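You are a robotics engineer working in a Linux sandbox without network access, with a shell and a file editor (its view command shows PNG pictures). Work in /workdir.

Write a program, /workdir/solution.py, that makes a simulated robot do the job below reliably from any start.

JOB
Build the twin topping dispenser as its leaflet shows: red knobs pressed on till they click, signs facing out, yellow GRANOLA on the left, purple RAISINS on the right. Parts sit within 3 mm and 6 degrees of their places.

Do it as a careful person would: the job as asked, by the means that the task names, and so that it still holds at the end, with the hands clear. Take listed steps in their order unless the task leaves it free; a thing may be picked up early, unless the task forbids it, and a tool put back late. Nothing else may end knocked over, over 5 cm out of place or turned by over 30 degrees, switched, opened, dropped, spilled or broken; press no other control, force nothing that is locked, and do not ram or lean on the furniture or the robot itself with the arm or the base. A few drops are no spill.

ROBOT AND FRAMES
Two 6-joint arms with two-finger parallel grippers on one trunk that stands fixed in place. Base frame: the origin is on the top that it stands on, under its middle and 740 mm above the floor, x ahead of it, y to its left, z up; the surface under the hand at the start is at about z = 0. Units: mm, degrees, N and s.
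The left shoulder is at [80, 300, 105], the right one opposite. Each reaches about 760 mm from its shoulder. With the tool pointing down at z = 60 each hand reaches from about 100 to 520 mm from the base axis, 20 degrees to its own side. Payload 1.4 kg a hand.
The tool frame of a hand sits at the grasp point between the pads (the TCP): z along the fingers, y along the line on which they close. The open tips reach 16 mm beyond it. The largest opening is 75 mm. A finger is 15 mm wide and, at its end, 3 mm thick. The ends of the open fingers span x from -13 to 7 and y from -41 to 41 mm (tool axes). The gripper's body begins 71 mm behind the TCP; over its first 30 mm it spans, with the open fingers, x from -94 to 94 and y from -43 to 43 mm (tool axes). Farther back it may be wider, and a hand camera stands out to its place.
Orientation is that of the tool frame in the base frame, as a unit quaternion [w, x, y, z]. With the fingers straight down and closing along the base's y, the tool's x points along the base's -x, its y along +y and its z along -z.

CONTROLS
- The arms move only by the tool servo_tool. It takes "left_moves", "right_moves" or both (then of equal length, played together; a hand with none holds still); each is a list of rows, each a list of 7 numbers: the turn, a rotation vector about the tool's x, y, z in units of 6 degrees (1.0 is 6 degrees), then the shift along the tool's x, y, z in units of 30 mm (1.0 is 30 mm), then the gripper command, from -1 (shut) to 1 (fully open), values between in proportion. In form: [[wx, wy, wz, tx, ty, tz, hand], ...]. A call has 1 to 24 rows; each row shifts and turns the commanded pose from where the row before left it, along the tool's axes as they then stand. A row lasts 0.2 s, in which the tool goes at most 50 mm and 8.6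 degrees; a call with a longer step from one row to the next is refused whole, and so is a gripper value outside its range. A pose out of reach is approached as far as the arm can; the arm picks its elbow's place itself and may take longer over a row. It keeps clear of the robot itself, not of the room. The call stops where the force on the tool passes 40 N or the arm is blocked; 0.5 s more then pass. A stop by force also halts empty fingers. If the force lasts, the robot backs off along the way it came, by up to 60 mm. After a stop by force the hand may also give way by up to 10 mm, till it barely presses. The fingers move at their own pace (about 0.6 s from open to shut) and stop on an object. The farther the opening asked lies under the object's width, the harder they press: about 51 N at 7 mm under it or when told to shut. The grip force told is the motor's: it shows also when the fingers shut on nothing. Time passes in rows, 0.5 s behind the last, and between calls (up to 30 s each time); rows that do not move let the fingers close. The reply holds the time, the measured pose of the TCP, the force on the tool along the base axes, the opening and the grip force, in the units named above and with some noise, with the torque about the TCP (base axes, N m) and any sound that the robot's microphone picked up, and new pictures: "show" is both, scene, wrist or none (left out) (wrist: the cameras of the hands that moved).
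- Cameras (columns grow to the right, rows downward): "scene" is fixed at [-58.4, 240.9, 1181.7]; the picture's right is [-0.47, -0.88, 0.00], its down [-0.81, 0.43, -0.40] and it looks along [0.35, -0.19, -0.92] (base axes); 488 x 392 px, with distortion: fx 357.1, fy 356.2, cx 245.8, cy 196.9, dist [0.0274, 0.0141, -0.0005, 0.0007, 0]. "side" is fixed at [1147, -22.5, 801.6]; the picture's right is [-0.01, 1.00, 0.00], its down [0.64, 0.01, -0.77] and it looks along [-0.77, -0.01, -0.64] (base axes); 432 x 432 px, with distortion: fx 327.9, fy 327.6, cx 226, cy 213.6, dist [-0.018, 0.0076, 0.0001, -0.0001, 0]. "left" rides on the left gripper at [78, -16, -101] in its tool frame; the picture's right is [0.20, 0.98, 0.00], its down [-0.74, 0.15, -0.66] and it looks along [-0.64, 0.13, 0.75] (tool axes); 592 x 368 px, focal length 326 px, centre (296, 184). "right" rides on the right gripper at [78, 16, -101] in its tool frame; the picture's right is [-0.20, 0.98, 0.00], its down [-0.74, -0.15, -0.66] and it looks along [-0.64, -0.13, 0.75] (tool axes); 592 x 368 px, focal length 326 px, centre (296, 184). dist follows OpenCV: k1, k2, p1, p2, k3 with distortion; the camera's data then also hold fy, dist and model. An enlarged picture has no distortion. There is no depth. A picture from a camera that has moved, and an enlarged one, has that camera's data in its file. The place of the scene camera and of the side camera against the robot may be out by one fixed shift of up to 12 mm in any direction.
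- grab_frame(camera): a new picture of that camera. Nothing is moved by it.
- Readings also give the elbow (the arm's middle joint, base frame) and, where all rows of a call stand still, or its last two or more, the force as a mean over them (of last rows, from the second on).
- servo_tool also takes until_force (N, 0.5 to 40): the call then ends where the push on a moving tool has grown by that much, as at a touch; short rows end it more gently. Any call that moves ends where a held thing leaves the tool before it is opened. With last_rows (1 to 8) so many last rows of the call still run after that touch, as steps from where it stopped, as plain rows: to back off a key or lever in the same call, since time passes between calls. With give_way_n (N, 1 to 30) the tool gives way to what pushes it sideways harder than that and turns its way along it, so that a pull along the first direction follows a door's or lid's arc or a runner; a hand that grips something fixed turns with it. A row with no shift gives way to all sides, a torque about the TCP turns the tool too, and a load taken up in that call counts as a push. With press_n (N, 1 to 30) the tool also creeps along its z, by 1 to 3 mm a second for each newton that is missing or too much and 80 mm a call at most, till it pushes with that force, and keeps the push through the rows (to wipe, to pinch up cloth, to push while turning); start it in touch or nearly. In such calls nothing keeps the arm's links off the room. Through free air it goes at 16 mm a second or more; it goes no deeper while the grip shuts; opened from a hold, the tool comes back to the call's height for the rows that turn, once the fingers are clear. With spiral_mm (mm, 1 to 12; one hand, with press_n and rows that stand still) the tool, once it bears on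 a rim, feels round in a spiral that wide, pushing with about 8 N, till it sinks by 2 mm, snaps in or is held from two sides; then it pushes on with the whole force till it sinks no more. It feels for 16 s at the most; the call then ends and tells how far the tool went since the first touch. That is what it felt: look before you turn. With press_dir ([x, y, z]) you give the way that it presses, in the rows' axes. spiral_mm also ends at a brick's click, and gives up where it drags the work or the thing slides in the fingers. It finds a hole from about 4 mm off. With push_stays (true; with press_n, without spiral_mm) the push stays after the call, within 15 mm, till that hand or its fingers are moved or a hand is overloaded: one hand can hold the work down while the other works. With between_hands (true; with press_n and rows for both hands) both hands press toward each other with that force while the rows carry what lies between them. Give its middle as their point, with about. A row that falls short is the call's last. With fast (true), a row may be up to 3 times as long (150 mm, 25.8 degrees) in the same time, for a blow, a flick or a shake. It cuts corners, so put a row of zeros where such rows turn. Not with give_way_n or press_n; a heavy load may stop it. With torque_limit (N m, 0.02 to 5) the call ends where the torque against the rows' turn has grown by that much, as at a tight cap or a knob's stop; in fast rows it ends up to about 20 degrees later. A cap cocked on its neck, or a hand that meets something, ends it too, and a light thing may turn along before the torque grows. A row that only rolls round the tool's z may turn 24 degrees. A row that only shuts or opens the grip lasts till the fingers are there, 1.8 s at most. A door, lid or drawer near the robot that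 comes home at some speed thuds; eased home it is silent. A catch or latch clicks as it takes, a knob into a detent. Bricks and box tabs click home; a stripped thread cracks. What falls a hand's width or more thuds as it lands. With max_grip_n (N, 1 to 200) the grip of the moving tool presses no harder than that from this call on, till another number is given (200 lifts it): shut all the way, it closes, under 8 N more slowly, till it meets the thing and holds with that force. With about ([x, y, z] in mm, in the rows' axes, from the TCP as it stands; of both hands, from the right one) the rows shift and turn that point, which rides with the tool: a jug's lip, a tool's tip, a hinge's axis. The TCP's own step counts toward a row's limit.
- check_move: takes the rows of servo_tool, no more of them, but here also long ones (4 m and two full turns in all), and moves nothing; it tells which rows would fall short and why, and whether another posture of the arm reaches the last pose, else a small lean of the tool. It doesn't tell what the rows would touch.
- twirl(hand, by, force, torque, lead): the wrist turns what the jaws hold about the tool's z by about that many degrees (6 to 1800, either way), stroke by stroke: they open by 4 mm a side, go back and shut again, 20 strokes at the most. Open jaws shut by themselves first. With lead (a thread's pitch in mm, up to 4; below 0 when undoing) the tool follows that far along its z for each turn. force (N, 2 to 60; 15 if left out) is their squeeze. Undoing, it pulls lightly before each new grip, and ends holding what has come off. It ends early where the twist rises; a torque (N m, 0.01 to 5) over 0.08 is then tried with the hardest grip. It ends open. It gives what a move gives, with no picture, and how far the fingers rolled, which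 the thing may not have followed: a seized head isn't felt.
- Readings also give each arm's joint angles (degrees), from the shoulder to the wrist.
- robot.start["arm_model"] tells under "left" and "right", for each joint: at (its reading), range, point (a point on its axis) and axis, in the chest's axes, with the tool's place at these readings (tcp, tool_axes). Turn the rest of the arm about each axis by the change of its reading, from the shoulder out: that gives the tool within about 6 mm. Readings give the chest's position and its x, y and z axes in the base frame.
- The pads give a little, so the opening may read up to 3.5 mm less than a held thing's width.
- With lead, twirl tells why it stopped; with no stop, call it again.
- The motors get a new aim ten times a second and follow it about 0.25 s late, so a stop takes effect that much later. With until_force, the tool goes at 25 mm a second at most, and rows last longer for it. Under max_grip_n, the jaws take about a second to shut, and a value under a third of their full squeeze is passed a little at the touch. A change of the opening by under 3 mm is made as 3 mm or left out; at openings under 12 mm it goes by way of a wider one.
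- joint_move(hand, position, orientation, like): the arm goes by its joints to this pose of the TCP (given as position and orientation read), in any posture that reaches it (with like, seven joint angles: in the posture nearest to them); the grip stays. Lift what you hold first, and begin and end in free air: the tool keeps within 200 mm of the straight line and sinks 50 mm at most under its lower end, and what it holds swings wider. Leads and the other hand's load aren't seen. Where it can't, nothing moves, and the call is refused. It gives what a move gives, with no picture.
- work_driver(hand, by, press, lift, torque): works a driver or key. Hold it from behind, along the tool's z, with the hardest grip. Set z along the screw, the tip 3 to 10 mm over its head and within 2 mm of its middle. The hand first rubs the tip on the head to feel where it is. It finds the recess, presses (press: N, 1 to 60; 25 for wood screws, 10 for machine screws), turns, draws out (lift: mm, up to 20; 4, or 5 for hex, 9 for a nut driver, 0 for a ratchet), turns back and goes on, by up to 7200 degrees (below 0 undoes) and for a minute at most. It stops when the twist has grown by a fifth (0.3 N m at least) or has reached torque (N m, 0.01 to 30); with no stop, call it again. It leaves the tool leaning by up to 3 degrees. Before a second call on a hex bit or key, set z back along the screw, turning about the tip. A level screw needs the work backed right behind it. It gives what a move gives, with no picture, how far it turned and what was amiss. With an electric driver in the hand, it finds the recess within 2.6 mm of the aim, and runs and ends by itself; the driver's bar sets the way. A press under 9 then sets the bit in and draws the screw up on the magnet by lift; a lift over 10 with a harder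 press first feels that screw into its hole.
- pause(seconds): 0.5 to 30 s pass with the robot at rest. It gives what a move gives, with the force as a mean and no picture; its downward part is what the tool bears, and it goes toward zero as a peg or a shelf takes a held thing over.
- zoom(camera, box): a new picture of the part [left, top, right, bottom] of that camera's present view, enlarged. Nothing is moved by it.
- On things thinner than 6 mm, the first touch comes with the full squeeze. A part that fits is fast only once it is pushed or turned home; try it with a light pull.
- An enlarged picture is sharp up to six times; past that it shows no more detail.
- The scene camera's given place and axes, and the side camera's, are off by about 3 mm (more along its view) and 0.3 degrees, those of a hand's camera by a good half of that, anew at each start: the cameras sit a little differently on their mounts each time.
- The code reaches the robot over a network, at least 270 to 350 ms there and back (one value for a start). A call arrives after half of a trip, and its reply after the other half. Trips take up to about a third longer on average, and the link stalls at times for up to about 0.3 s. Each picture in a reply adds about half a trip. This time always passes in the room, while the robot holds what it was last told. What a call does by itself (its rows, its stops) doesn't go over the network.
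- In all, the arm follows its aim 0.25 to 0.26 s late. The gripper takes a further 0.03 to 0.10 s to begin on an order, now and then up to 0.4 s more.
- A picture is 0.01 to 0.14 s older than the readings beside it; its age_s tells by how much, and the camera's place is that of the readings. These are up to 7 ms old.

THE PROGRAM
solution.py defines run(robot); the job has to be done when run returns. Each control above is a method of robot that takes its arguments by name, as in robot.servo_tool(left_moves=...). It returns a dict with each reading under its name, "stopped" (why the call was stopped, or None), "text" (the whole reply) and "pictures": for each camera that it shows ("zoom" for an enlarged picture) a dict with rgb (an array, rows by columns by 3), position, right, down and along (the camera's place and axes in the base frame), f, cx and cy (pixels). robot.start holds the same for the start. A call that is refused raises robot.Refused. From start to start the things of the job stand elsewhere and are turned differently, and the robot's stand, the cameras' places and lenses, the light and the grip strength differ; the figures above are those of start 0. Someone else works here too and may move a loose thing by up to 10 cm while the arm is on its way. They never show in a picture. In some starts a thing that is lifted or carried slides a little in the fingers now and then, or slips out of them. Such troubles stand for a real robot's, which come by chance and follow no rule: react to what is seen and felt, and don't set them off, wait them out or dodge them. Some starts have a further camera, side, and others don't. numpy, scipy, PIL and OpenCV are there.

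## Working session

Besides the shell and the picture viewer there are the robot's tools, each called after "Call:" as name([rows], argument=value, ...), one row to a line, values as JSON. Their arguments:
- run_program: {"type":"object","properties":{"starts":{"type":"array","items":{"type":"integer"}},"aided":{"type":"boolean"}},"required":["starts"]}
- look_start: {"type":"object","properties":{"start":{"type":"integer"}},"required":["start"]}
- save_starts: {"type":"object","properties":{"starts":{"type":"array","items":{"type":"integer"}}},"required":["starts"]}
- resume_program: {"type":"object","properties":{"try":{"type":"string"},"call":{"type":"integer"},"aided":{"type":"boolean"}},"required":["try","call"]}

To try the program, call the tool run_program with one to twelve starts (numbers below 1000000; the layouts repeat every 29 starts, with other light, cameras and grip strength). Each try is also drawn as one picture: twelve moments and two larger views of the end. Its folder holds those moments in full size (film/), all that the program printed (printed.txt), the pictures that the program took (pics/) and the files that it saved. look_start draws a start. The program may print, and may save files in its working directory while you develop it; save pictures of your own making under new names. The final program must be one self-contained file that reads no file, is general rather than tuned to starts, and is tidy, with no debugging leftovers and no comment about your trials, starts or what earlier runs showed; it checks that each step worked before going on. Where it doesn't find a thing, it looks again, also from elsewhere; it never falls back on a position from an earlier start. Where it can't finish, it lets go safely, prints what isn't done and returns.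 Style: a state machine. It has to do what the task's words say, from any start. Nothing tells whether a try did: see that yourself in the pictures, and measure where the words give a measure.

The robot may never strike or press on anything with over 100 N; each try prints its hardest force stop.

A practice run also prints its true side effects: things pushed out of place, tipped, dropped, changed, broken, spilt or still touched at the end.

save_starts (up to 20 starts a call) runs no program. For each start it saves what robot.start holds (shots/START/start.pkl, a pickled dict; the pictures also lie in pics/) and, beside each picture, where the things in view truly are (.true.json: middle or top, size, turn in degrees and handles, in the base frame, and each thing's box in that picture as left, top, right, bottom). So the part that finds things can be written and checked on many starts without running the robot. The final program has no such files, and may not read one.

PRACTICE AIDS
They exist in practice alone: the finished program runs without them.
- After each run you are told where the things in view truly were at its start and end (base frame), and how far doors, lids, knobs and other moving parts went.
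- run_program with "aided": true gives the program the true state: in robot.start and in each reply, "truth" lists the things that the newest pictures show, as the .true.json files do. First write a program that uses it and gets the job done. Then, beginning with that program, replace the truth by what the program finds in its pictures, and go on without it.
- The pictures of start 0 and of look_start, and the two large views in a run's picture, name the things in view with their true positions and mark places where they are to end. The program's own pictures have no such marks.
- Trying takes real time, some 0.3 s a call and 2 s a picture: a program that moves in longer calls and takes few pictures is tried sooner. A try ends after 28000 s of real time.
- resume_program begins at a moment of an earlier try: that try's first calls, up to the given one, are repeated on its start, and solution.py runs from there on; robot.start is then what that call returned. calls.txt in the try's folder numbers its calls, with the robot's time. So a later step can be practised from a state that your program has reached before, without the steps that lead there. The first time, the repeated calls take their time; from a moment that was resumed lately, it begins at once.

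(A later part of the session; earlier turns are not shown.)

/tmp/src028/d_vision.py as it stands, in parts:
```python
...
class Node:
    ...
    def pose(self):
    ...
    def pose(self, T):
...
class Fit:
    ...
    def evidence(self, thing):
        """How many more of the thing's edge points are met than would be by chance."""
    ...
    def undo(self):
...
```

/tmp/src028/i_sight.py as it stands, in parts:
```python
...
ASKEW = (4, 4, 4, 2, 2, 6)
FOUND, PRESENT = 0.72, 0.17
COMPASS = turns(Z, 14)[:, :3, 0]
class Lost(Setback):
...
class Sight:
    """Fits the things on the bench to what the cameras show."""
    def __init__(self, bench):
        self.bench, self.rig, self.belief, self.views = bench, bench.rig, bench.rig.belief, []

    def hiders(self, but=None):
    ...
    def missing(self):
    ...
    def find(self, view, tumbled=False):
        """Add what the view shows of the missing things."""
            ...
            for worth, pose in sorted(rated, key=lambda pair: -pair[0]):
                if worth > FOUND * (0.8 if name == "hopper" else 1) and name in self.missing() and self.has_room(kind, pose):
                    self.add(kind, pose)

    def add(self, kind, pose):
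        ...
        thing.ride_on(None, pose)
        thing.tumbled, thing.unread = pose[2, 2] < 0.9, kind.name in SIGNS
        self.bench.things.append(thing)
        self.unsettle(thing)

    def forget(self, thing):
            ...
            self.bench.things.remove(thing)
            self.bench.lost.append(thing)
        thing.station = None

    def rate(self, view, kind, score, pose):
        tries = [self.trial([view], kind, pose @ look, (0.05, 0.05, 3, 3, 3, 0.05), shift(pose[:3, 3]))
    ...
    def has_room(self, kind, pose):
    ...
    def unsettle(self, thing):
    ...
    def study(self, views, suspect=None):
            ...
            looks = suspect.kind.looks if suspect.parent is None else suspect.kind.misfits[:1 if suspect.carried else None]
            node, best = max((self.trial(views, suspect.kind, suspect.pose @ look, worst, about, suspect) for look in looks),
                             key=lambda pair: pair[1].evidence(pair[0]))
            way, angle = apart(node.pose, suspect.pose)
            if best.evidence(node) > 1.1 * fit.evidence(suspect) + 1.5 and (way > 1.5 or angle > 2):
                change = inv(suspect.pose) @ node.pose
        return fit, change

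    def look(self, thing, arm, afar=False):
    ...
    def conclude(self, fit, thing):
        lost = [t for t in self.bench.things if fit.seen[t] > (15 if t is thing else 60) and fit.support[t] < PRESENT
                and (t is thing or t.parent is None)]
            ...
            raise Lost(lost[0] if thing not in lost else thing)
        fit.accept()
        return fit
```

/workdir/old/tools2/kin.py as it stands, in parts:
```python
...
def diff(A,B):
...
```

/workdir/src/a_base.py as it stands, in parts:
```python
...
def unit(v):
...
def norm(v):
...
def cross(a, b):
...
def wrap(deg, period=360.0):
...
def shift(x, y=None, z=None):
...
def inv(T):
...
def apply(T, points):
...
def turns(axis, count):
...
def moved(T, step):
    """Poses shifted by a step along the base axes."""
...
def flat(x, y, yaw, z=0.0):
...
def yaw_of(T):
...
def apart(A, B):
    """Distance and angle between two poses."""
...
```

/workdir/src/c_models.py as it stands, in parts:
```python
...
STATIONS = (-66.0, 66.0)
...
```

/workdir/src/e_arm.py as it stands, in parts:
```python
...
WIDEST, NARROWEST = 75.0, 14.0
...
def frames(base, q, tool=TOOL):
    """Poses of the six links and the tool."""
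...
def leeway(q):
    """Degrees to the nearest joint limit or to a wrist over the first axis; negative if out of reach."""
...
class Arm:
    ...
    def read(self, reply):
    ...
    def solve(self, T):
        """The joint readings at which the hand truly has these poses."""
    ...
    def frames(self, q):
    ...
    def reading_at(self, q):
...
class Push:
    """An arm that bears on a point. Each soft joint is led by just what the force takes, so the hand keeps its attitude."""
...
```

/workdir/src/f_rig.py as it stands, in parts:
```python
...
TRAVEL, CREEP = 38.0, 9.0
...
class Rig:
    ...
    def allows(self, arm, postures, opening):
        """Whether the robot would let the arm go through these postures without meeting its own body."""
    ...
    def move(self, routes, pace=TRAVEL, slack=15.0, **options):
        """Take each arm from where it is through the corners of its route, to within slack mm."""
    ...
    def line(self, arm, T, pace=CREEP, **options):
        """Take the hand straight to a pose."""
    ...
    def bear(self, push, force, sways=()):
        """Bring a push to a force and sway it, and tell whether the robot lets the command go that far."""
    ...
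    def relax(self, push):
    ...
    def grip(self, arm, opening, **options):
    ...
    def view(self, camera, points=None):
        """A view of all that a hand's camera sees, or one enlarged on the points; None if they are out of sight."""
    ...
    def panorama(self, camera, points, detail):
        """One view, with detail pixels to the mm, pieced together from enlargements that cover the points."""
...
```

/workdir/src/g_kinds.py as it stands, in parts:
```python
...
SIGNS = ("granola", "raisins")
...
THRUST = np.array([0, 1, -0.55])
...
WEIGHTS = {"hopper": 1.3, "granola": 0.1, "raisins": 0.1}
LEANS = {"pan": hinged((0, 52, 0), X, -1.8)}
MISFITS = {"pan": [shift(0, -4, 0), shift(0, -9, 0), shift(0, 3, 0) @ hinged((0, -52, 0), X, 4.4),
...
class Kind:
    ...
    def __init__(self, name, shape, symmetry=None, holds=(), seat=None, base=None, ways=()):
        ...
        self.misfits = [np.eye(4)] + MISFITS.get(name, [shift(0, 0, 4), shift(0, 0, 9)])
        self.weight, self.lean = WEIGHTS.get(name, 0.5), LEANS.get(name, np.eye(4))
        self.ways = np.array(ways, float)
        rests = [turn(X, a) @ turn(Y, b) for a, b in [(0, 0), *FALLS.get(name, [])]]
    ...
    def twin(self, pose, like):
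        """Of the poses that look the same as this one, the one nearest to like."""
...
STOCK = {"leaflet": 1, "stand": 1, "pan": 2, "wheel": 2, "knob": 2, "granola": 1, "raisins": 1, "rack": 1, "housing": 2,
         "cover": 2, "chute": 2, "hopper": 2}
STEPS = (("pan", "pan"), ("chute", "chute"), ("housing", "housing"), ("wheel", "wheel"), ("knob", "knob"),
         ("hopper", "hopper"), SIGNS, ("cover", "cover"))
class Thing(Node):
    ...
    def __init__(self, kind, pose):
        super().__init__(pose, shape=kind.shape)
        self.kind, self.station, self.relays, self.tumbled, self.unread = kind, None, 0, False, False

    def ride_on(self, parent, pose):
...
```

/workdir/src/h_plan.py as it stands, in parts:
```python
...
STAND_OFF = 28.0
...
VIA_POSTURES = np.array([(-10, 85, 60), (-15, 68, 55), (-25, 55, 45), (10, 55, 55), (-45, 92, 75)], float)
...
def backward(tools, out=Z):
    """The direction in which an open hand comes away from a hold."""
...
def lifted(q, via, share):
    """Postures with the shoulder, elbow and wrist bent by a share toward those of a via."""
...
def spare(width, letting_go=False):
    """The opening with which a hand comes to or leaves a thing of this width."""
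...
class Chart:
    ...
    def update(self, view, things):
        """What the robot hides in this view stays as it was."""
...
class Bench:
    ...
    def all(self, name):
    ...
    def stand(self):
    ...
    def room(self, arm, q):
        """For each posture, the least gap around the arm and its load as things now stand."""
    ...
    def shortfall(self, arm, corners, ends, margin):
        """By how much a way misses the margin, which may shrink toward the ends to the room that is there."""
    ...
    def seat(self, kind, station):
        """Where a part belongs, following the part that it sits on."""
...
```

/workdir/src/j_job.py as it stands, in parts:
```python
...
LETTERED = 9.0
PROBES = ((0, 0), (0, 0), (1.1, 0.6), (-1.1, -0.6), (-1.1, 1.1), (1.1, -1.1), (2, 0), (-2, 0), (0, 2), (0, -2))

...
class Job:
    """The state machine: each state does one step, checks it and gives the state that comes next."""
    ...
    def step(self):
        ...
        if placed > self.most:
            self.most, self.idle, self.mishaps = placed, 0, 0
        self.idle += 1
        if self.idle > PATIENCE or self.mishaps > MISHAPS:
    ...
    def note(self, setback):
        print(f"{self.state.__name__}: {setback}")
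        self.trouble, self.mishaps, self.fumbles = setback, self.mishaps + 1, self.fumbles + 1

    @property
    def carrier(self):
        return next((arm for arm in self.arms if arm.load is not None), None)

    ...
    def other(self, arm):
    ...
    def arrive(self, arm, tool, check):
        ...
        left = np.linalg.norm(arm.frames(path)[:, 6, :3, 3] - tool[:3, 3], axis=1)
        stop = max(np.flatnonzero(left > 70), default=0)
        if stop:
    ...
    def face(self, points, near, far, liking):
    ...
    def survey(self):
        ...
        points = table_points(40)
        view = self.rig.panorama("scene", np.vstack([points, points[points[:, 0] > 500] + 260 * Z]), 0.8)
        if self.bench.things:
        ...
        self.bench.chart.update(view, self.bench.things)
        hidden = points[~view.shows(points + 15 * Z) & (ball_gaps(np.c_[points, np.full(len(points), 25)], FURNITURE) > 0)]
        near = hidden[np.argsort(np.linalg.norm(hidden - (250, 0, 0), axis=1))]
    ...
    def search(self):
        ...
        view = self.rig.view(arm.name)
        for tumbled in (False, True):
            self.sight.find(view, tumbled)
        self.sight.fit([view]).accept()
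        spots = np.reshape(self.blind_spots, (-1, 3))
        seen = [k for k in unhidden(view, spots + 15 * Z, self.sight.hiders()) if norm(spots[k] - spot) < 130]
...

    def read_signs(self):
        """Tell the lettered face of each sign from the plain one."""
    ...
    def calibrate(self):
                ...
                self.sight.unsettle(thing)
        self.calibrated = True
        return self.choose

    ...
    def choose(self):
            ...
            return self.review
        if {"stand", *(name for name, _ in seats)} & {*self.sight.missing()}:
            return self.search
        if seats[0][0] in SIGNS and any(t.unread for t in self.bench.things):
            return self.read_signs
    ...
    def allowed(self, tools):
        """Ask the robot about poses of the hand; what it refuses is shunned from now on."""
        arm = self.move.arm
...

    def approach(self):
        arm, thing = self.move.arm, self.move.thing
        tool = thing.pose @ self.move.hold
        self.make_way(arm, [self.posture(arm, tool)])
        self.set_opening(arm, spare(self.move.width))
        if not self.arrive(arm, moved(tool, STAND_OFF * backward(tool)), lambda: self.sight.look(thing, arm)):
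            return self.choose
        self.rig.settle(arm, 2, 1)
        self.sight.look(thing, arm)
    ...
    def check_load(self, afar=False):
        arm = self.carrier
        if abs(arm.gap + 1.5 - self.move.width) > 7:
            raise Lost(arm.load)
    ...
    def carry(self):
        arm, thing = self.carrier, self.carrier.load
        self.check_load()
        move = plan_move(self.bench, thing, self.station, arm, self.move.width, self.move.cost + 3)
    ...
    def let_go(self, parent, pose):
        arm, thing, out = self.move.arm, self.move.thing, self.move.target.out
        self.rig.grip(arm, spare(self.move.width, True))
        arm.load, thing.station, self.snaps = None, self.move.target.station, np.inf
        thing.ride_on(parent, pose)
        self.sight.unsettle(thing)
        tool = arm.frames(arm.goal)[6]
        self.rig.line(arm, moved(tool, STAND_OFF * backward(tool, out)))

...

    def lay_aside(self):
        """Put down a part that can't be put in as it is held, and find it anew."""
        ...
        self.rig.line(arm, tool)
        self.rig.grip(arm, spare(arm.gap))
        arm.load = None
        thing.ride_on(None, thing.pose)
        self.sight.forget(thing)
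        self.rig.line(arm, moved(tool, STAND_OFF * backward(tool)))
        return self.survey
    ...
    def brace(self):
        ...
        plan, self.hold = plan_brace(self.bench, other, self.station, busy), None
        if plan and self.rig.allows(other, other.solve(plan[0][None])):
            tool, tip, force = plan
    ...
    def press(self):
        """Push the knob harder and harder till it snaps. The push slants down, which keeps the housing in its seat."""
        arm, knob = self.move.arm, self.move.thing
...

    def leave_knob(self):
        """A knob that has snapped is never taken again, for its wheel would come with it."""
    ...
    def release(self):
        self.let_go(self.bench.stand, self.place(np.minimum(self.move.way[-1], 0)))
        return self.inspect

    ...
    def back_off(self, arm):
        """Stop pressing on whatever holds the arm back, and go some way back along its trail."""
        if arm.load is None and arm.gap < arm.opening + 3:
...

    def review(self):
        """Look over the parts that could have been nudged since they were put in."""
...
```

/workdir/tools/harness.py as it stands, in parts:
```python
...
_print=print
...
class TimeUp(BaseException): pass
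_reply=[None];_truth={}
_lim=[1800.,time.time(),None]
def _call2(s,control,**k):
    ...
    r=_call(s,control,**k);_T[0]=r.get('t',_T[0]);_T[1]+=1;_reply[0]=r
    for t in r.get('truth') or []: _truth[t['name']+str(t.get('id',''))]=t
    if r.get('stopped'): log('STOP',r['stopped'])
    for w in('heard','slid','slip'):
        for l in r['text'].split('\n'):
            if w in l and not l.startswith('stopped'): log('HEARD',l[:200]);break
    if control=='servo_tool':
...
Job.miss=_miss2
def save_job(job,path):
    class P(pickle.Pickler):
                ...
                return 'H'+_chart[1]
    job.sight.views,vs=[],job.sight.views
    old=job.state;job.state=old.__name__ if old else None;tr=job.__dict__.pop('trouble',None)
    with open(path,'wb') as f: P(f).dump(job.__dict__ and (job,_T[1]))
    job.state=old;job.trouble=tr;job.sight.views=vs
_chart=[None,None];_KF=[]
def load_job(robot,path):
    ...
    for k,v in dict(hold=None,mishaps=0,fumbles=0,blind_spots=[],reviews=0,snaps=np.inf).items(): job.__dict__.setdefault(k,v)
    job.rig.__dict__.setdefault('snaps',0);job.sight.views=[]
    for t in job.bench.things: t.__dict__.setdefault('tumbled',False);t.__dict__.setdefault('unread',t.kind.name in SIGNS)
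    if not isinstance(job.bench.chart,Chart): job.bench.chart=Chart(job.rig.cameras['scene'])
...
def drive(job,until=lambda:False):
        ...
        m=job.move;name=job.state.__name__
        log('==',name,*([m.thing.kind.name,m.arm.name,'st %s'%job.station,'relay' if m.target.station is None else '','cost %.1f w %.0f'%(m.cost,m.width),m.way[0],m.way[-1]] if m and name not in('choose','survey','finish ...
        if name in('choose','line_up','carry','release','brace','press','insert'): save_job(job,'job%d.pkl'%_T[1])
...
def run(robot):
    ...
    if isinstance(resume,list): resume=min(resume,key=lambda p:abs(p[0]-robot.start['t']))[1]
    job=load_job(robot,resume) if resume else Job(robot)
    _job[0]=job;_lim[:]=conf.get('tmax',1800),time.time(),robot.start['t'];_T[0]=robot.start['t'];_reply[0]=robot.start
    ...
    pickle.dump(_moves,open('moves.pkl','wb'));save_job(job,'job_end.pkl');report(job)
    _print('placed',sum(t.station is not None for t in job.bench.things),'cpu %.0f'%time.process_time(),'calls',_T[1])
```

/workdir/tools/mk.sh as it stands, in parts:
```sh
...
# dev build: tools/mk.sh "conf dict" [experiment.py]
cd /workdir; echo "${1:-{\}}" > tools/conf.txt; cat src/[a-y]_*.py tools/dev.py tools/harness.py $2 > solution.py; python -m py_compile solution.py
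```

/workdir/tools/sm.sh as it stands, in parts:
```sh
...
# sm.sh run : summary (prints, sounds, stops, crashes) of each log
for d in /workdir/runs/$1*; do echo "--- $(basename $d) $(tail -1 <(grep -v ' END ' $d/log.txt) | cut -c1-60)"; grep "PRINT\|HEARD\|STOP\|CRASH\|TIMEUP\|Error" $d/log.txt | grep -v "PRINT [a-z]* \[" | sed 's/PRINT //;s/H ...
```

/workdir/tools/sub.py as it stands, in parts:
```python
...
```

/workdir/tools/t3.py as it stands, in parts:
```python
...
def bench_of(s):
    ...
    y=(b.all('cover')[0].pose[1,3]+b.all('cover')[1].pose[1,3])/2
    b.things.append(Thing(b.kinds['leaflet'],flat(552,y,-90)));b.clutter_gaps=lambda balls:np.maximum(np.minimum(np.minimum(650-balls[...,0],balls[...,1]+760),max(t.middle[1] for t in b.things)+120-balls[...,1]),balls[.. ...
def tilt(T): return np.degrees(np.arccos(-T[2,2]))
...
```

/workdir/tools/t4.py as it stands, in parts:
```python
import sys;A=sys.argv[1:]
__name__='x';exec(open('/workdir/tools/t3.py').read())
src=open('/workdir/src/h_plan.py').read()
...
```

```bash
cd /workdir; cat > /tmp/e1.py <<'EOF'
exec(open('/workdir/tools/sub.py').read())
# ---- sight
sub('i','''        self.bench, self.rig, self.belief, self.views = bench, bench.rig, bench.rig.belief, []
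''','''        self.bench, self.rig, self.belief = bench, bench.rig, bench.rig.belief
        self.views, self.overview, self.phantoms = [], None, []
''')
sub('i','''                if worth > FOUND * (0.8 if name == "hopper" else 1) and name in self.missing() and self.has_room(kind, pose):
''','''                worth *= 0.8 ** sum(norm(pose[:2, 3] - spot) < 30 for spot in self.phantoms)
                if worth > FOUND * kind.clarity ** 0.5 and name in self.missing() and self.has_room(kind, pose):
''')
sub('i','''        thing.tumbled, thing.unread = pose[2, 2] < 0.9, kind.name in SIGNS
''','''        thing.tumbled, thing.unread, thing.proven = pose[2, 2] < 0.9, kind.name in SIGNS, False
''')
sub('i','''            self.bench.lost.append(thing)
        thing.station = None
''','''            self.bench.lost.append(thing)
            self.phantoms += [thing.pose[:2, 3]] * (not thing.proven)
        thing.station = None
''')
sub('i','''            node, best = max((self.trial(views, suspect.kind, suspect.pose @ look, worst, about, suspect) for look in looks),
                             key=lambda pair: pair[1].evidence(pair[0]))
            way, angle = apart(node.pose, suspect.pose)
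            if best.evidence(node) > 1.1 * fit.evidence(suspect) + 1.5 and (way > 1.5 or angle > 2):
                change = inv(suspect.pose) @ node.pose
        return fit, change
''','''            floor = -np.inf if suspect.station is None else self.bench.seat(suspect.kind, suspect.station)[2, 3] - 2
            best = 1.1 * fit.evidence(suspect) + 1.5
            for look in looks:
                node, trial = self.trial(views, suspect.kind, suspect.pose @ look, worst, about, suspect)
                if trial.evidence(node) > best and node.pose[2, 3] > floor:
                    way, angle = apart(node.pose, suspect.pose)
                    best, change = trial.evidence(node), inv(suspect.pose) @ node.pose if way > 1.5 or angle > 2 else None
        return fit, change
''')
sub('i','''        lost = [t for t in self.bench.things if fit.seen[t] > (15''','''        lost = [t for t in self.bench.things if fit.seen[t] > (15 if t is thing else 60) and fit.support[t] < PRESENT * t.kind.clarity
                and (t is thing or t.parent is None and t.kind.clarity == 1)]
        if lost:
            fit.undo()
            raise Lost(lost[0] if thing not in lost else thing)
        return self.accept(fit)

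    def accept(self, fit):
        """Take a fit to close views for good. It proves the things that it shows clearly."""
        fit.accept()
        for thing in fit.things:
            thing.proven |= fit.seen[thing] > 25 and fit.support[thing] > PROOF * thing.kind.clarity
        return fit

    def chart(self):
        self.bench.chart.update(self.overview, self.bench.things)
''','')
sub('i','FOUND, PRESENT = 0.72, 0.17','FOUND, PRESENT, PROOF = 0.72, 0.17, 0.4')
sub('g','''        self.weight, self.lean = WEIGHTS.get(name, 0.5), LEANS.get(name, np.eye(4))
''','''        self.weight, self.lean, self.clarity = WEIGHTS.get(name, 0.5), LEANS.get(name, np.eye(4)), CLARITY.get(name, 1)
''')
sub('g','''LEANS = {''','''CLARITY = {"hopper": 0.64, "leaflet": 0.8}
LEANS = {''')
sub('g','''        self.kind, self.station, self.relays, self.tumbled, self.unread = kind, None, 0, False, False
''','''        self.kind, self.station, self.relays = kind, None, 0
        self.tumbled = self.unread = self.proven = False
''')
# ---- job
sub('j','''PROBES = (''','''SWAY = 7 * turns(Z, 8)[:, :2, 0]
PROBES = (''')
sub('j','''            self.most, self.idle, self.mishaps = placed, 0, 0
''','''            self.most, self.idle, self.mishaps, self.bench.taboo = placed, 0, 0, []
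''')
sub('j','''        self.trouble, self.mishaps, self.fumbles = setback, self.mishaps + 1, self.fumbles + 1
''','''        self.trouble, self.mishaps, self.fumbles = setback, self.mishaps + 1, self.fumbles + 1
        if not isinstance(setback, Lost) and self.state in (self.approach, self.grasp, self.carry, self.set_down, self.line_up,
                                                            self.insert, self.withdraw, self.shove):
            self.bench.taboo.append((self.move.arm, self.move.arm.goal))
''')
sub('j','np.flatnonzero(left > 70)','np.flatnonzero(left > 110)')
sub('j','''        view = self.rig.panorama("scene", np.vstack''','''        view = self.sight.overview = self.rig.panorama("scene", np.vstack([points, points[points[:, 0] > 500] + 260 * Z]), 0.8)
        if self.bench.things:
            fit = self.sight.fit([view])
            fit.undo()
            for thing in fit.things[:]:
                if thing.parent is None and fit.seen[thing] > 12 and fit.support[thing] < 0.3 * thing.kind.clarity:
                    self.sight.forget(thing)
        self.sight.find(view)
        if self.sight.missing() and self.calibrated:
            self.sight.find(view, tumbled=True)
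        self.sight.fit([view]).accept()
        self.sight.chart()
''','        hidden = points[')
sub('j','''        for tumbled in (False, True):
            self.sight.find(view, tumbled)
        self.sight.fit([view]).accept()
''','''        self.sight.accept(self.sight.fit([view]))
        for tumbled in (False, True):
            self.sight.find(view, tumbled)
        self.sight.chart()
''')
sub('j','''    def read_signs(self):''','''    def confirm(self):
        """Look from close by at a thing that so far was only seen from afar."""
        thing = next(t for t in self.bench.things if not t.proven)
        arm = self.face(apply(thing.pose, thing.shape.skin), 150 + thing.shape.radius, 320 + 2 * thing.shape.radius,
                        lambda lines: -2 * np.abs(lines[:, 2] - 0.7))
        self.sight.look(thing, arm)
        thing.proven = True
        return self.choose

    def read_signs(self):''')
sub('j','''                    fit.accept()
                    done.append''','''                    self.sight.accept(fit)
                    done.append''')
sub('j','''        self.calibrated = True
''','''        self.sight.chart()
        self.calibrated = True
''')
sub('j','''        if {"stand", *(name for name, _ in seats)} & {*self.sight.missing()}:
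            return self.search
''','''        needed = {"stand", *(name for name, _ in seats)} if not self.blind_spots else {*STOCK} - {"leaflet", "rack"}
        if needed & {*self.sight.missing()}:
            return self.search
        if not all(t.proven for t in self.bench.things):
            return self.confirm
''')
sub('j','''        """Ask the robot about poses of the hand; what it refuses is shunned from now on."""''','''        """Ask the robot about poses of the hand, and about some around the last; what it refuses is shunned."""
        arm, margin = self.move.arm, max(6 - len(self.bench.taboo) // 2, 0)
        postures = arm.solve(np.array([*tools, *(moved(tools[-1], margin * step) for step in (X, Y, -X, -Y, -Z))]))
        if self.rig.allows(arm, postures[leeway(postures) > -9], spare(self.move.width)):
            return True
        self.bench.taboo.append((arm, postures[len(tools) - 1]))
        return False

''','    def approach(self)')
sub('j','''        self.rig.grip(arm, spare(self.move.width, True))
        arm.load, thing.station, self.snaps = None, self.move.target.station, np.inf
        thing.ride_on(parent, pose)
        self.sight.unsettle(thing)
''','''        arm.load, thing.station, self.snaps = None, self.move.target.station, np.inf
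        thing.ride_on(parent, pose)
        self.sight.unsettle(thing)
        self.rig.grip(arm, spare(self.move.width, True))
''')
sub('j','''        self.rig.grip(arm, spare(arm.gap))
        arm.load = None
        thing.ride_on(None, thing.pose)
        self.sight.forget(thing)
''','''        self.lose(arm)
        self.rig.grip(arm, spare(arm.gap))
''')
sub('j','''        arm, thing = self.carrier, self.carrier.load
        tool = plan_drop''','''        arm = self.carrier
        tool = plan_drop''')
sub('j','''    def lay_aside(self):''','''    def lose(self, arm):
        thing, arm.load = arm.load, None
        thing.ride_on(None, thing.pose)
        self.sight.forget(thing)

    def lay_aside(self):''')
sub('j','self.rig.allows(other, other.solve(plan[0][None]))','self.rig.allows(other, other.solve(plan[0][None]), 0)')
sub('j','''        """Push the knob harder and harder till it snaps.''','''        """Push the knob harder and harder, swaying the push, till it snaps. The push slants down, which keeps the
        housing in its seat."""
        arm, knob = self.move.arm, self.move.thing
        push, start = Push(arm, apply(knob.pose, 6 * Z)), self.shortfall(np.zeros(3))
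        thrust = unit(self.bench.stand.pose[:3, :3] @ (THRUST * (1, 1, 1 if self.hold else 1.5)))
        across = unit(cross(thrust, Z))
        sways = [*SWAY @ [across, cross(across, thrust)], np.zeros(3)]
        for force in np.arange(6, 43, 2.8):
            if not self.rig.bear(push, force * thrust, sways if force > 18 else ()) or self.rig.snaps > self.snaps \\
                    or norm(arm.force) > 33 or self.shortfall(np.zeros(3)) < start - 16:
                break
        self.rig.relax(push)
        if self.hold:
            self.rig.relax(self.hold)
            self.rig.line(self.hold.arm, moved(self.hold.arm.frames(self.hold.rest)[6], STAND_OFF * Z))
        self.sight.unsettle(self.bench.stand)
        if self.rig.snaps > self.snaps:
            return self.leave_knob
        self.check_load(afar=True)
        self.probes = len(PROBES) - 1
        return self.withdraw

''','    def leave_knob')
sub('j','''        self.let_go(self.bench.stand, self.place(np.minimum(self.move.way[-1], 0)))
''','''        thing, stand = self.move.thing, self.bench.stand
        place = moved(self.bench.seat(thing.kind, self.station), stand.pose[:3, :3] @ np.minimum(self.move.way[-1], 0))
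        self.let_go(stand, thing.kind.twin(place, thing.pose))
''')
sub('j','''        arm, thing = self.move.arm, self.move.thing
        for _ in range(2):
            self.sight.look(thing, arm, afar=True)
            if self.sits(thing):
                break
        return self.judge(thing)
''','''        """Look whether the part sits; if that isn't plain, look again from another side."""
        arm, thing = self.move.arm, self.move.thing
        if self.sight.look(thing, arm, afar=True).evidence(thing) < 12 or not self.sits(thing):
            own_line = unit(arm.camera.pose[:3, 3] - thing.middle)
            arm = self.face(apply(thing.pose, thing.shape.skin), 180, 450,
                            lambda lines: -2 * (lines @ own_line) ** 2 - 1.5 * np.abs(lines[:, 2] - 0.35))
            self.sight.unsettle(thing)
            self.sight.look(thing, arm, afar=True)
        return self.judge(thing)
''')
sub('j','''        """Stop pressing on whatever holds the arm back''','''        """Stop pressing on whatever holds the arm back, and come away from it: back along the trail, or else upward."""
        if arm.load is None and arm.gap < arm.opening + 3:
            arm.opening = max(arm.opening, float(spare(self.move.width if self.move else WIDEST)))
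        trail, tool = np.array([*arm.trail, arm.q]), arm.frames(arm.q)[6]
        places = arm.reading_at(trail)[:, :3, 3]
        nearest = np.argmin(np.linalg.norm(places[:-1] - places[-1], axis=1)) if arm.trail else 0
        back = trail[nearest::-1]
        way = np.cumsum(np.linalg.norm(np.diff(places[nearest::-1], axis=0, prepend=places[-1:]), axis=1))
        free = self.bench.room(arm, back) > 6
        ways = [back[:np.argmax(np.r_[(way > least) & free | (way > 55 + least), True]) + 1] for least in (15, 45)] \\
            + [arm.solve(moved(tool, 40 * out)[None]) for out in (Z, backward(tool))] + [[lifted(arm.q, VIA_POSTURES[1], 0.3)]]
        for way in [w for w in ways if np.isfinite(w).all()]:
            arm.goal, arm.trim = arm.q, np.zeros(6)
            try:
                self.rig.grip(arm, arm.opening)
                self.rig.move({arm: way}, CREEP, slack=25)
                break
            except Setback as setback:
                print(f"back_off: {setback}")
        arm.jolted = False

    def recover(self):
        arm, carrier = self.move.arm if self.move else None, self.carrier
        if carrier and carrier.gap < 1:
            self.lose(carrier)
        elif carrier and carrier.load.kind.name == "knob" and self.rig.snaps > self.snaps:
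            self.let_go(self.bench.stand, self.place(np.zeros(3)))
        elif isinstance(self.trouble, Lost):
            self.sight.forget(self.trouble.thing)
        for each in self.arms:
            if each.jolted or each is arm and self.bench.room(each, each.q[None])[0] < 6:
                self.back_off(each)
        return self.survey

''','    def review(self)')
# ---- harness
sub('tools/harness.py',"    if r.get('stopped'): log('STOP',r['stopped'])\n","    if r.get('stopped'): log('STOP',r['stopped'])\n    if control=='servo_tool' and 'out of reach' in r['text'] or control=='check_move' and 'fall short: row' in r['text']: log('TEXT',' | '.join(l for l in r['text'].split('\\n') if 'reach' in l or 'short' in l)[:400])\n")
sub('tools/harness.py',"    job.sight.views,vs=[],job.sight.views\n","    job.sight.views,vs=[],job.sight.views;job.sight.overview,ov=None,job.sight.overview\n")
sub('tools/harness.py',"job.sight.views=vs\n","job.sight.views=vs;job.sight.overview=ov\n")
sub('tools/harness.py',"job.sight.views=[]\n    for t in job.bench.things: ","job.sight.views=[];job.sight.overview=None;job.sight.__dict__.setdefault('phantoms',[])\n    for t in job.bench.things+job.bench.lost: t.__dict__.setdefault('proven',True);")
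sub('tools/t3.py','b.clutter_gaps=lambda balls:','b.chart.gaps=lambda balls,wary=False:')
EOF
python /tmp/e1.py && tools/mk.sh "{}" && grep -n "def chart" -A3 src/i_sight.py; python -c "
import pickle;T=pickle.load(open('/workdir/tools/truth.pkl','rb'));print([(t['name'],t['centre']) for t in T[0]])"
```

```text
265:    def chart(self):
266-        self.bench.chart.update(self.overview, self.bench.things)
[('dispenser stand', [334.0, 2.0, 54.0]), ('catch pan', [353.0, 309.0, 11.0]), ('black chute', [279.0, 196.0, 19.0]), ('wheel housing', [104.0, 75.0, 20.0]), ('paddle wheel', [492.0, 72.0, 21.0]), ('clear hopper', [575.0, 398.0, 53.0]), ('granola sign', [458.0, -7.0, 22.0]), ('hopper cover', [485.0, 195.0, 16.0]), ('catch pan', [406.0, -384.0, 11.0]), ('black chute', [239.0, -218.0, 19.0]), ('wheel housing', [323.0, -189.0, 20.0]), ('paddle wheel', [480.0, -104.0, 21.0]), ('clear hopper', [620.0, -384.0, 53.0]), ('raisins sign', [509.0, -19.0, 22.0]), ('hopper cover', [485.0, -215.0, 16.0]), ('red knob', [138.0, 177.0, 15.0])]
```

```bash
cd /workdir; cat > /tmp/e2.py <<'EOF'
exec(open('/workdir/tools/sub.py').read())
sub('tools/harness.py',"    for t in r.get('truth') or []: _truth[t['name']+str(t.get('id',''))]=t\n","    if r.get('truth'): _truth.append(r['truth']);del _truth[:-60]\n")
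sub('tools/harness.py',"_reply=[None];_truth={}","_reply=[None];_truth=[]")
sub('tools/harness.py',"def save_job(",'''def true_of(thing,back=4,within=40):
    for ts in _truth[::-1][:back]:
        c=[t for t in ts if TRUE_KIND.get(t['name'])==thing.kind.name and norm(t['centre']-thing.middle)<within]
        if c: return min(c,key=lambda t:norm(t['centre']-thing.middle))
def true_seat(job,thing):
    t,S=true_of(thing),true_of(job.bench.stand,20)
    if not t or not S: return 'TRUE ?'
    T=flat(*S['centre'][:2],S['yaw']);N=T@shift(STATIONS[job.station if thing.station is None else thing.station],0,0)@thing.kind.seat
    return 'TRUE %s yaw %.0f tilt %.0f'%(((t['centre']-apply(N,thing.shape.middle))@T[:3,:3]).round(1),wrap(t['yaw']-S['yaw'],90),t['tilt'])
_judge=Job.judge
def _judge2(s,thing):
    if _truth: log('  JUDGE',thing.kind.name,true_seat(s,thing))
    return _judge(s,thing)
Job.judge=_judge2
_accept=Sight.accept
def _accept2(s,fit):
    new=[t for t in fit.things if not t.proven and fit.seen[t]>10]
    if new: log('  proof',' '.join('%s%s %d/%.2f'%(t.kind.name[:3],'' if not _truth or t.kind.name in('rack','leaflet') or true_of(t,60,15) else '?',fit.seen[t],fit.support[t]) for t in new))
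    return _accept(s,fit)
Sight.accept=_accept2
_add=Sight.add
def _add2(s,kind,pose):
    _add(s,kind,pose);t=s.bench.things[-1];log('  ADD',kind.name,t.middle,'%.2f'%_worth.get(pose.tobytes(),0),'' if not _truth or kind.name in('rack','leaflet') or true_of(t,60,25) else 'PHANTOM?')
Sight.add=_add2
_rate=Sight.rate;_worth={}
def _rate2(s,*a):
    w,p=_rate(s,*a);_worth[p.tobytes()]=w;return w,p
Sight.rate=_rate2
_forget=Sight.forget
def _forget2(s,t): log('  FORGET',t.kind.name,t.middle);_forget(s,t)
Sight.forget=_forget2
_letter=Sight.lettering
def _letter2(s,view,sign):
    r=_letter(s,view,sign);cv2.imwrite('sign%d.png'%_T[1],view.rgb[...,::-1]);t=true_of(sign)
    log('  LETTER',str(r),'yaw %.0f true %s'%(yaw_of(sign.pose),t and t['yaw']));return r
Sight.lettering=_letter2
def save_job(''')
sub('tools/harness.py',"    job=load_job(robot,resume)","    globals()['STEPS']=tuple(s for s in STEPS if s[0] not in conf.get('skip',()))\n    if robot.start.get('truth'): _truth.append(robot.start['truth'])\n    job=load_job(robot,resume)")
sub('tools/harness.py',"'search','read_signs','review')","'search','read_signs','review','confirm')")
sub('tools/harness.py',"    _print('placed'","    log('RSS %d MB'%(__import__('resource').getrusage(0).ru_maxrss/1024))\n    _print('placed'")
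sub('tools/sm.sh','grep -v \' END \'','grep -v \' END \\|RSS\'')
sub('tools/sm.sh','PRINT\\|HEARD','PRINT\\|PHANTOM\\|FORGET\\|HEARD')
EOF
python /tmp/e2.py && tools/mk.sh "dict(skip=('pan','wheel','knob'),tmax=1000)"
```

```text
(no output)
```

Call:
run_program(starts=[0,6,7,9,12,20], aided=true)

```text
start 0: the program ran to its end; ended at 149 s after 59 calls; force stops 0; side effects: td chute0 is still touched; picture: runs/029_start0/film.png
truly, at the start (base frame, mm): dispenser stand middle [334.0, 2.0, 54.0], turned -93.0 degrees; catch pan middle [353.0, 309.0, 11.0], turned -80.0 degrees; black chute middle [279.0, 196.0, 19.0], turned -69.0 degrees; wheel housing middle [104.0, 75.0, 20.0], turned 23.0 degrees; paddle wheel middle [492.0, 72.0, 21.0], turned -90.0 degrees; clear hopper middle [575.0, 398.0, 53.0], turned -156.0 degrees; granola sign middle [458.0, -7.0, 22.0], turned -102.0 degrees; hopper cover middle [485.0, 195.0, 16.0], turned -90.0 degrees; catch pan middle [406.0, -384.0, 11.0], turned -153.0 degrees; black chute middle [239.0, -218.0, 19.0], turned 164.0 degrees; wheel housing middle [323.0, -189.0, 20.0], turned 87.0 degrees; paddle wheel middle [480.0, -104.0, 21.0], turned -87.0 degrees; clear hopper middle [620.0, -384.0, 53.0], turned 120.0 degrees; raisins sign middle [509.0, -19.0, 22.0], turned -102.0 degrees; hopper cover middle [485.0, -215.0, 16.0], turned -90.0 degrees; red knob middle [138.0, 177.0, 15.0], turned 55.0 degrees
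truly, at the end (base frame, mm): dispenser stand middle [334.0, 2.0, 54.0], turned -93.0 degrees; catch pan middle [353.0, 309.0, 11.0], turned -80.0 degrees; black chute middle [280.0, 195.0, 19.0], turned -69.0 degrees; wheel housing middle [104.0, 75.0, 20.0], turned 23.0 degrees; paddle wheel middle [492.0, 72.0, 21.0], turned -90.0 degrees; clear hopper middle [575.0, 398.0, 53.0], turned -156.0 degrees; granola sign middle [458.0, -7.0, 22.0], turned -102.0 degrees; hopper cover middle [485.0, 195.0, 16.0], turned -90.0 degrees; catch pan middle [406.0, -384.0, 11.0], turned -153.0 degrees; black chute middle [239.0, -218.0, 19.0], turned 164.0 degrees; wheel housing middle [323.0, -189.0, 20.0], turned 87.0 degrees; paddle wheel middle [480.0, -104.0, 21.0], turned -87.0 degrees; clear hopper middle [620.0, -384.0, 53.0], turned 120.0 degrees; raisins sign middle [509.0, -19.0, 22.0], turned -102.0 degrees; hopper cover middle [485.0, -215.0, 16.0], turned -90.0 degrees; red knob middle [138.0, 177.0, 15.0], turned 55.0 degrees
solution.py:1403: RuntimeWarning: overflow encountered in multiply
  self.distances = [self.CELL * cv2.distanceTransform(np.uint8(free), cv2.DIST_L2, 3)
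TIMEUP
placed 0 cpu 20 calls 59

start 6: the program ran to its end; ended at 203 s after 83 calls; force stops 0; side effects: td chute0 is still touched; picture: runs/029_start6/film.png
truly, at the start (base frame, mm): dispenser stand middle [327.0, -163.0, 54.0], turned -80.0 degrees; catch pan middle [363.0, 225.0, 11.0], turned 91.0 degrees; black chute middle [265.0, 91.0, 19.0], turned 5.0 degrees; wheel housing middle [170.0, 207.0, 20.0], turned 67.0 degrees; paddle wheel middle [379.0, 71.0, 21.0], turned -127.0 degrees; clear hopper middle [525.0, 263.0, 53.0], turned 82.0 degrees; granola sign middle [467.0, -124.0, 22.0], turned -91.0 degrees; hopper cover middle [492.0, 92.0, 16.0], turned -88.0 degrees; catch pan middle [289.0, -399.0, 11.0], turned 22.0 degrees; black chute middle [179.0, -140.0, 19.0], turned -93.0 degrees; wheel housing middle [106.0, -436.0, 20.0], turned 34.0 degrees; paddle wheel middle [493.0, -215.0, 21.0], turned -94.0 degrees; clear hopper middle [522.0, -556.0, 53.0], turned -101.0 degrees; raisins sign middle [519.0, -124.0, 22.0], turned -91.0 degrees; hopper cover middle [481.0, -420.0, 16.0], turned -157.0 degrees; red knob middle [142.0, -54.0, 15.0], turned -71.0 degrees
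truly, at the end (base frame, mm): dispenser stand middle [349.0, -144.0, 54.0], turned -78.0 degrees; catch pan middle [363.0, 225.0, 11.0], turned 91.0 degrees; black chute middle [266.0, 92.0, 19.0], turned 5.0 degrees; wheel housing middle [170.0, 207.0, 20.0], turned 67.0 degrees; paddle wheel middle [379.0, 71.0, 21.0], turned -127.0 degrees; clear hopper middle [525.0, 263.0, 53.0], turned 82.0 degrees; granola sign middle [467.0, -124.0, 22.0], turned -91.0 degrees; hopper cover middle [492.0, 92.0, 16.0], turned -88.0 degrees; catch pan middle [289.0, -399.0, 11.0], turned 22.0 degrees; black chute middle [179.0, -140.0, 19.0], turned -93.0 degrees; wheel housing middle [106.0, -436.0, 20.0], turned 34.0 degrees; paddle wheel middle [493.0, -215.0, 21.0], turned -94.0 degrees; clear hopper middle [522.0, -556.0, 53.0], turned -101.0 degrees; raisins sign middle [519.0, -124.0, 22.0], turned -91.0 degrees; hopper cover middle [481.0, -420.0, 16.0], turned -157.0 degrees; red knob middle [142.0, -54.0, 15.0], turned -71.0 degrees
solution.py:1403: RuntimeWarning: overflow encountered in multiply
  self.distances = [self.CELL * cv2.distanceTransform(np.uint8(free), cv2.DIST_L2, 3)
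TIMEUP
placed 0 cpu 26 calls 83

start 7: the program ran to its end; ended at 248 s after 115 calls; force stops 0; side effects: td chute0 is still touched; picture: runs/029_start7/film.png
truly, at the start (base frame, mm): dispenser stand middle [267.0, -58.0, 54.0], turned -83.0 degrees; catch pan middle [256.0, 312.0, 11.0], turned -17.0 degrees; black chute middle [144.0, 128.0, 19.0], turned 179.0 degrees; wheel housing middle [33.0, 122.0, 20.0], turned 98.0 degrees; paddle wheel middle [450.0, 14.0, 21.0], turned -109.0 degrees; clear hopper middle [517.0, 269.0, 53.0], turned -74.0 degrees; granola sign middle [403.0, -77.0, 22.0], turned -95.0 degrees; hopper cover middle [334.0, 157.0, 16.0], turned -90.0 degrees; catch pan middle [358.0, -515.0, 11.0], turned -90.0 degrees; black chute middle [2.0, -167.0, 19.0], turned 93.0 degrees; wheel housing middle [203.0, -276.0, 20.0], turned 152.0 degrees; paddle wheel middle [447.0, -166.0, 21.0], turned -91.0 degrees; clear hopper middle [550.0, -401.0, 53.0], turned -112.0 degrees; raisins sign middle [455.0, -82.0, 22.0], turned -95.0 degrees; hopper cover middle [448.0, -260.0, 16.0], turned -90.0 degrees; red knob middle [66.0, -74.0, 15.0], turned 25.0 degrees
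truly, at the end (base frame, mm): dispenser stand middle [267.0, -58.0, 54.0], turned -83.0 degrees; catch pan middle [256.0, 312.0, 11.0], turned -17.0 degrees; black chute middle [143.0, 128.0, 19.0], turned 179.0 degrees; wheel housing middle [33.0, 122.0, 20.0], turned 98.0 degrees; paddle wheel middle [450.0, 14.0, 21.0], turned -109.0 degrees; clear hopper middle [517.0, 269.0, 53.0], turned -74.0 degrees; granola sign middle [403.0, -77.0, 22.0], turned -95.0 degrees; hopper cover middle [334.0, 157.0, 16.0], turned -90.0 degrees; catch pan middle [358.0, -515.0, 11.0], turned -90.0 degrees; black chute middle [2.0, -167.0, 19.0], turned 93.0 degrees; wheel housing middle [203.0, -276.0, 20.0], turned 152.0 degrees; paddle wheel middle [447.0, -166.0, 21.0], turned -91.0 degrees; clear hopper middle [550.0, -401.0, 53.0], turned -112.0 degrees; raisins sign middle [455.0, -82.0, 22.0], turned -95.0 degrees; hopper cover middle [448.0, -260.0, 16.0], turned -90.0 degrees; red knob middle [66.0, -74.0, 15.0], turned 25.0 degrees
solution.py:1403: RuntimeWarning: overflow encountered in multiply
  self.distances = [self.CELL * cv2.distanceTransform(np.uint8(free), cv2.DIST_L2, 3)
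TIMEUP
placed 0 cpu 39 calls 115

start 9: the program ran to its end; ended at 140 s after 55 calls; force stops 0; side effects: td chute1 is still touched; picture: runs/029_start9/film.png
truly, at the start (base frame, mm): dispenser stand middle [306.0, -353.0, 54.0], turned 87.0 degrees; catch pan middle [308.0, 55.0, 11.0], turned -82.0 degrees; black chute middle [228.0, -145.0, 19.0], turned 49.0 degrees; wheel housing middle [82.0, -109.0, 20.0], turned -75.0 degrees; paddle wheel middle [452.0, -210.0, 21.0], turned -84.0 degrees; clear hopper middle [594.0, 32.0, 53.0], turned -83.0 degrees; granola sign middle [426.0, -292.0, 22.0], turned -93.0 degrees; hopper cover middle [463.0, -107.0, 16.0], turned 0.0 degrees; catch pan middle [216.0, -752.0, 11.0], turned 170.0 degrees; black chute middle [116.0, -592.0, 19.0], turned 178.0 degrees; wheel housing middle [158.0, -370.0, 20.0], turned -105.0 degrees; paddle wheel middle [456.0, -456.0, 21.0], turned -72.0 degrees; clear hopper middle [607.0, -664.0, 53.0], turned -126.0 degrees; raisins sign middle [478.0, -295.0, 22.0], turned -93.0 degrees; hopper cover middle [399.0, -581.0, 16.0], turned -112.0 degrees; red knob middle [255.0, -41.0, 15.0], turned -81.0 degrees
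truly, at the end (base frame, mm): dispenser stand middle [306.0, -353.0, 54.0], turned 87.0 degrees; catch pan middle [308.0, 55.0, 11.0], turned -82.0 degrees; black chute middle [228.0, -145.0, 19.0], turned 49.0 degrees; wheel housing middle [82.0, -109.0, 20.0], turned -75.0 degrees; paddle wheel middle [452.0, -210.0, 21.0], turned -84.0 degrees; clear hopper middle [594.0, 32.0, 53.0], turned -83.0 degrees; granola sign middle [426.0, -292.0, 22.0], turned -93.0 degrees; hopper cover middle [463.0, -107.0, 16.0], turned 0.0 degrees; catch pan middle [216.0, -752.0, 11.0], turned 170.0 degrees; black chute middle [115.0, -592.0, 19.0], turned 179.0 degrees; wheel housing middle [158.0, -370.0, 20.0], turned -105.0 degrees; paddle wheel middle [456.0, -456.0, 21.0], turned -72.0 degrees; clear hopper middle [607.0, -664.0, 53.0], turned -126.0 degrees; raisins sign middle [478.0, -295.0, 22.0], turned -93.0 degrees; hopper cover middle [399.0, -581.0, 16.0], turned -112.0 degrees; red knob middle [255.0, -41.0, 15.0], turned -81.0 degrees
solution.py:1403: RuntimeWarning: overflow encountered in multiply
  self.distances = [self.CELL * cv2.distanceTransform(np.uint8(free), cv2.DIST_L2, 3)
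TIMEUP
placed 0 cpu 17 calls 55

start 12: the program ran to its end; ended at 138 s after 57 calls; force stops 0; side effects: td chute1 is still touched; picture: runs/029_start12/film.png
truly, at the start (base frame, mm): dispenser stand middle [223.0, 82.0, 54.0], turned -18.0 degrees; catch pan middle [332.0, 398.0, 11.0], turned -98.0 degrees; black chute middle [109.0, 449.0, 19.0], turned -70.0 degrees; wheel housing middle [199.0, 339.0, 20.0], turned 105.0 degrees; paddle wheel middle [371.0, 287.0, 21.0], turned -64.0 degrees; clear hopper middle [635.0, 430.0, 53.0], turned 79.0 degrees; granola sign middle [410.0, 77.0, 22.0], turned -85.0 degrees; hopper cover middle [485.0, 295.0, 16.0], turned -90.0 degrees; catch pan middle [401.0, -325.0, 11.0], turned -54.0 degrees; black chute middle [216.0, -260.0, 19.0], turned 170.0 degrees; wheel housing middle [313.0, -100.0, 20.0], turned 152.0 degrees; paddle wheel middle [439.0, -8.0, 21.0], turned -83.0 degrees; clear hopper middle [616.0, -281.0, 53.0], turned -31.0 degrees; raisins sign middle [461.0, 82.0, 22.0], turned -85.0 degrees; hopper cover middle [473.0, -159.0, 16.0], turned 1.0 degrees; red knob middle [145.0, 251.0, 15.0], turned -47.0 degrees
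truly, at the end (base frame, mm): dispenser stand middle [223.0, 82.0, 54.0], turned -18.0 degrees; catch pan middle [332.0, 398.0, 11.0], turned -98.0 degrees; black chute middle [109.0, 449.0, 19.0], turned -70.0 degrees; wheel housing middle [199.0, 339.0, 20.0], turned 105.0 degrees; paddle wheel middle [371.0, 287.0, 21.0], turned -64.0 degrees; clear hopper middle [635.0, 430.0, 53.0], turned 79.0 degrees; granola sign middle [410.0, 77.0, 22.0], turned -85.0 degrees; hopper cover middle [485.0, 295.0, 16.0], turned -90.0 degrees; catch pan middle [401.0, -325.0, 11.0], turned -54.0 degrees; black chute middle [217.0, -261.0, 20.0], turned 170.0 degrees; wheel housing middle [313.0, -100.0, 20.0], turned 152.0 degrees; paddle wheel middle [439.0, -8.0, 21.0], turned -83.0 degrees; clear hopper middle [616.0, -281.0, 53.0], turned -31.0 degrees; raisins sign middle [461.0, 82.0, 22.0], turned -85.0 degrees; hopper cover middle [473.0, -159.0, 16.0], turned 1.0 degrees; red knob middle [145.0, 251.0, 15.0], turned -47.0 degrees
solution.py:1403: RuntimeWarning: overflow encountered in multiply
  self.distances = [self.CELL * cv2.distanceTransform(np.uint8(free), cv2.DIST_L2, 3)
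TIMEUP
placed 0 cpu 20 calls 57

start 20: the program ran to its end; ended at 380 s after 140 calls; force stops 0; side effects: td chute1 is still touched; picture: runs/029_start20/film.png
truly, at the start (base frame, mm): dispenser stand middle [332.0, 129.0, 54.0], turned -88.0 degrees; catch pan middle [378.0, 473.0, 11.0], turned 18.0 degrees; black chute middle [155.0, 180.0, 19.0], turned 149.0 degrees; wheel housing middle [322.0, 341.0, 20.0], turned 84.0 degrees; paddle wheel middle [494.0, 190.0, 21.0], turned -108.0 degrees; clear hopper middle [603.0, 451.0, 53.0], turned 67.0 degrees; granola sign middle [461.0, 92.0, 22.0], turned -93.0 degrees; hopper cover middle [482.0, 304.0, 16.0], turned -87.0 degrees; catch pan middle [227.0, -282.0, 11.0], turned 178.0 degrees; black chute middle [331.0, -152.0, 19.0], turned 95.0 degrees; wheel housing middle [173.0, 75.0, 20.0], turned -118.0 degrees; paddle wheel middle [417.0, -43.0, 21.0], turned -92.0 degrees; clear hopper middle [512.0, -351.0, 53.0], turned -152.0 degrees; raisins sign middle [513.0, 89.0, 22.0], turned -93.0 degrees; hopper cover middle [433.0, -140.0, 16.0], turned -84.0 degrees; red knob middle [220.0, 411.0, 15.0], turned -127.0 degrees
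truly, at the end (base frame, mm): dispenser stand middle [332.0, 129.0, 54.0], turned -88.0 degrees; catch pan middle [378.0, 473.0, 11.0], turned 18.0 degrees; black chute middle [155.0, 180.0, 19.0], turned 149.0 degrees; wheel housing middle [322.0, 341.0, 20.0], turned 84.0 degrees; paddle wheel middle [494.0, 190.0, 21.0], turned -108.0 degrees; clear hopper middle [603.0, 451.0, 53.0], turned 67.0 degrees; granola sign middle [461.0, 92.0, 22.0], turned -93.0 degrees; hopper cover middle [482.0, 304.0, 16.0], turned -87.0 degrees; catch pan middle [227.0, -282.0, 11.0], turned 178.0 degrees; black chute middle [332.0, -152.0, 20.0], turned 95.0 degrees; wheel housing middle [173.0, 75.0, 20.0], turned -118.0 degrees; paddle wheel middle [417.0, -43.0, 21.0], turned -92.0 degrees; clear hopper middle [512.0, -351.0, 53.0], turned -152.0 degrees; raisins sign middle [513.0, 89.0, 22.0], turned -93.0 degrees; hopper cover middle [433.0, -140.0, 16.0], turned -84.0 degrees; red knob middle [220.0, 411.0, 15.0], turned -127.0 degrees
solution.py:1403: RuntimeWarning: overflow encountered in multiply
  self.distances = [self.CELL * cv2.distanceTransform(np.uint8(free), cv2.DIST_L2, 3)
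TIMEUP
placed 0 cpu 110 calls 140
```

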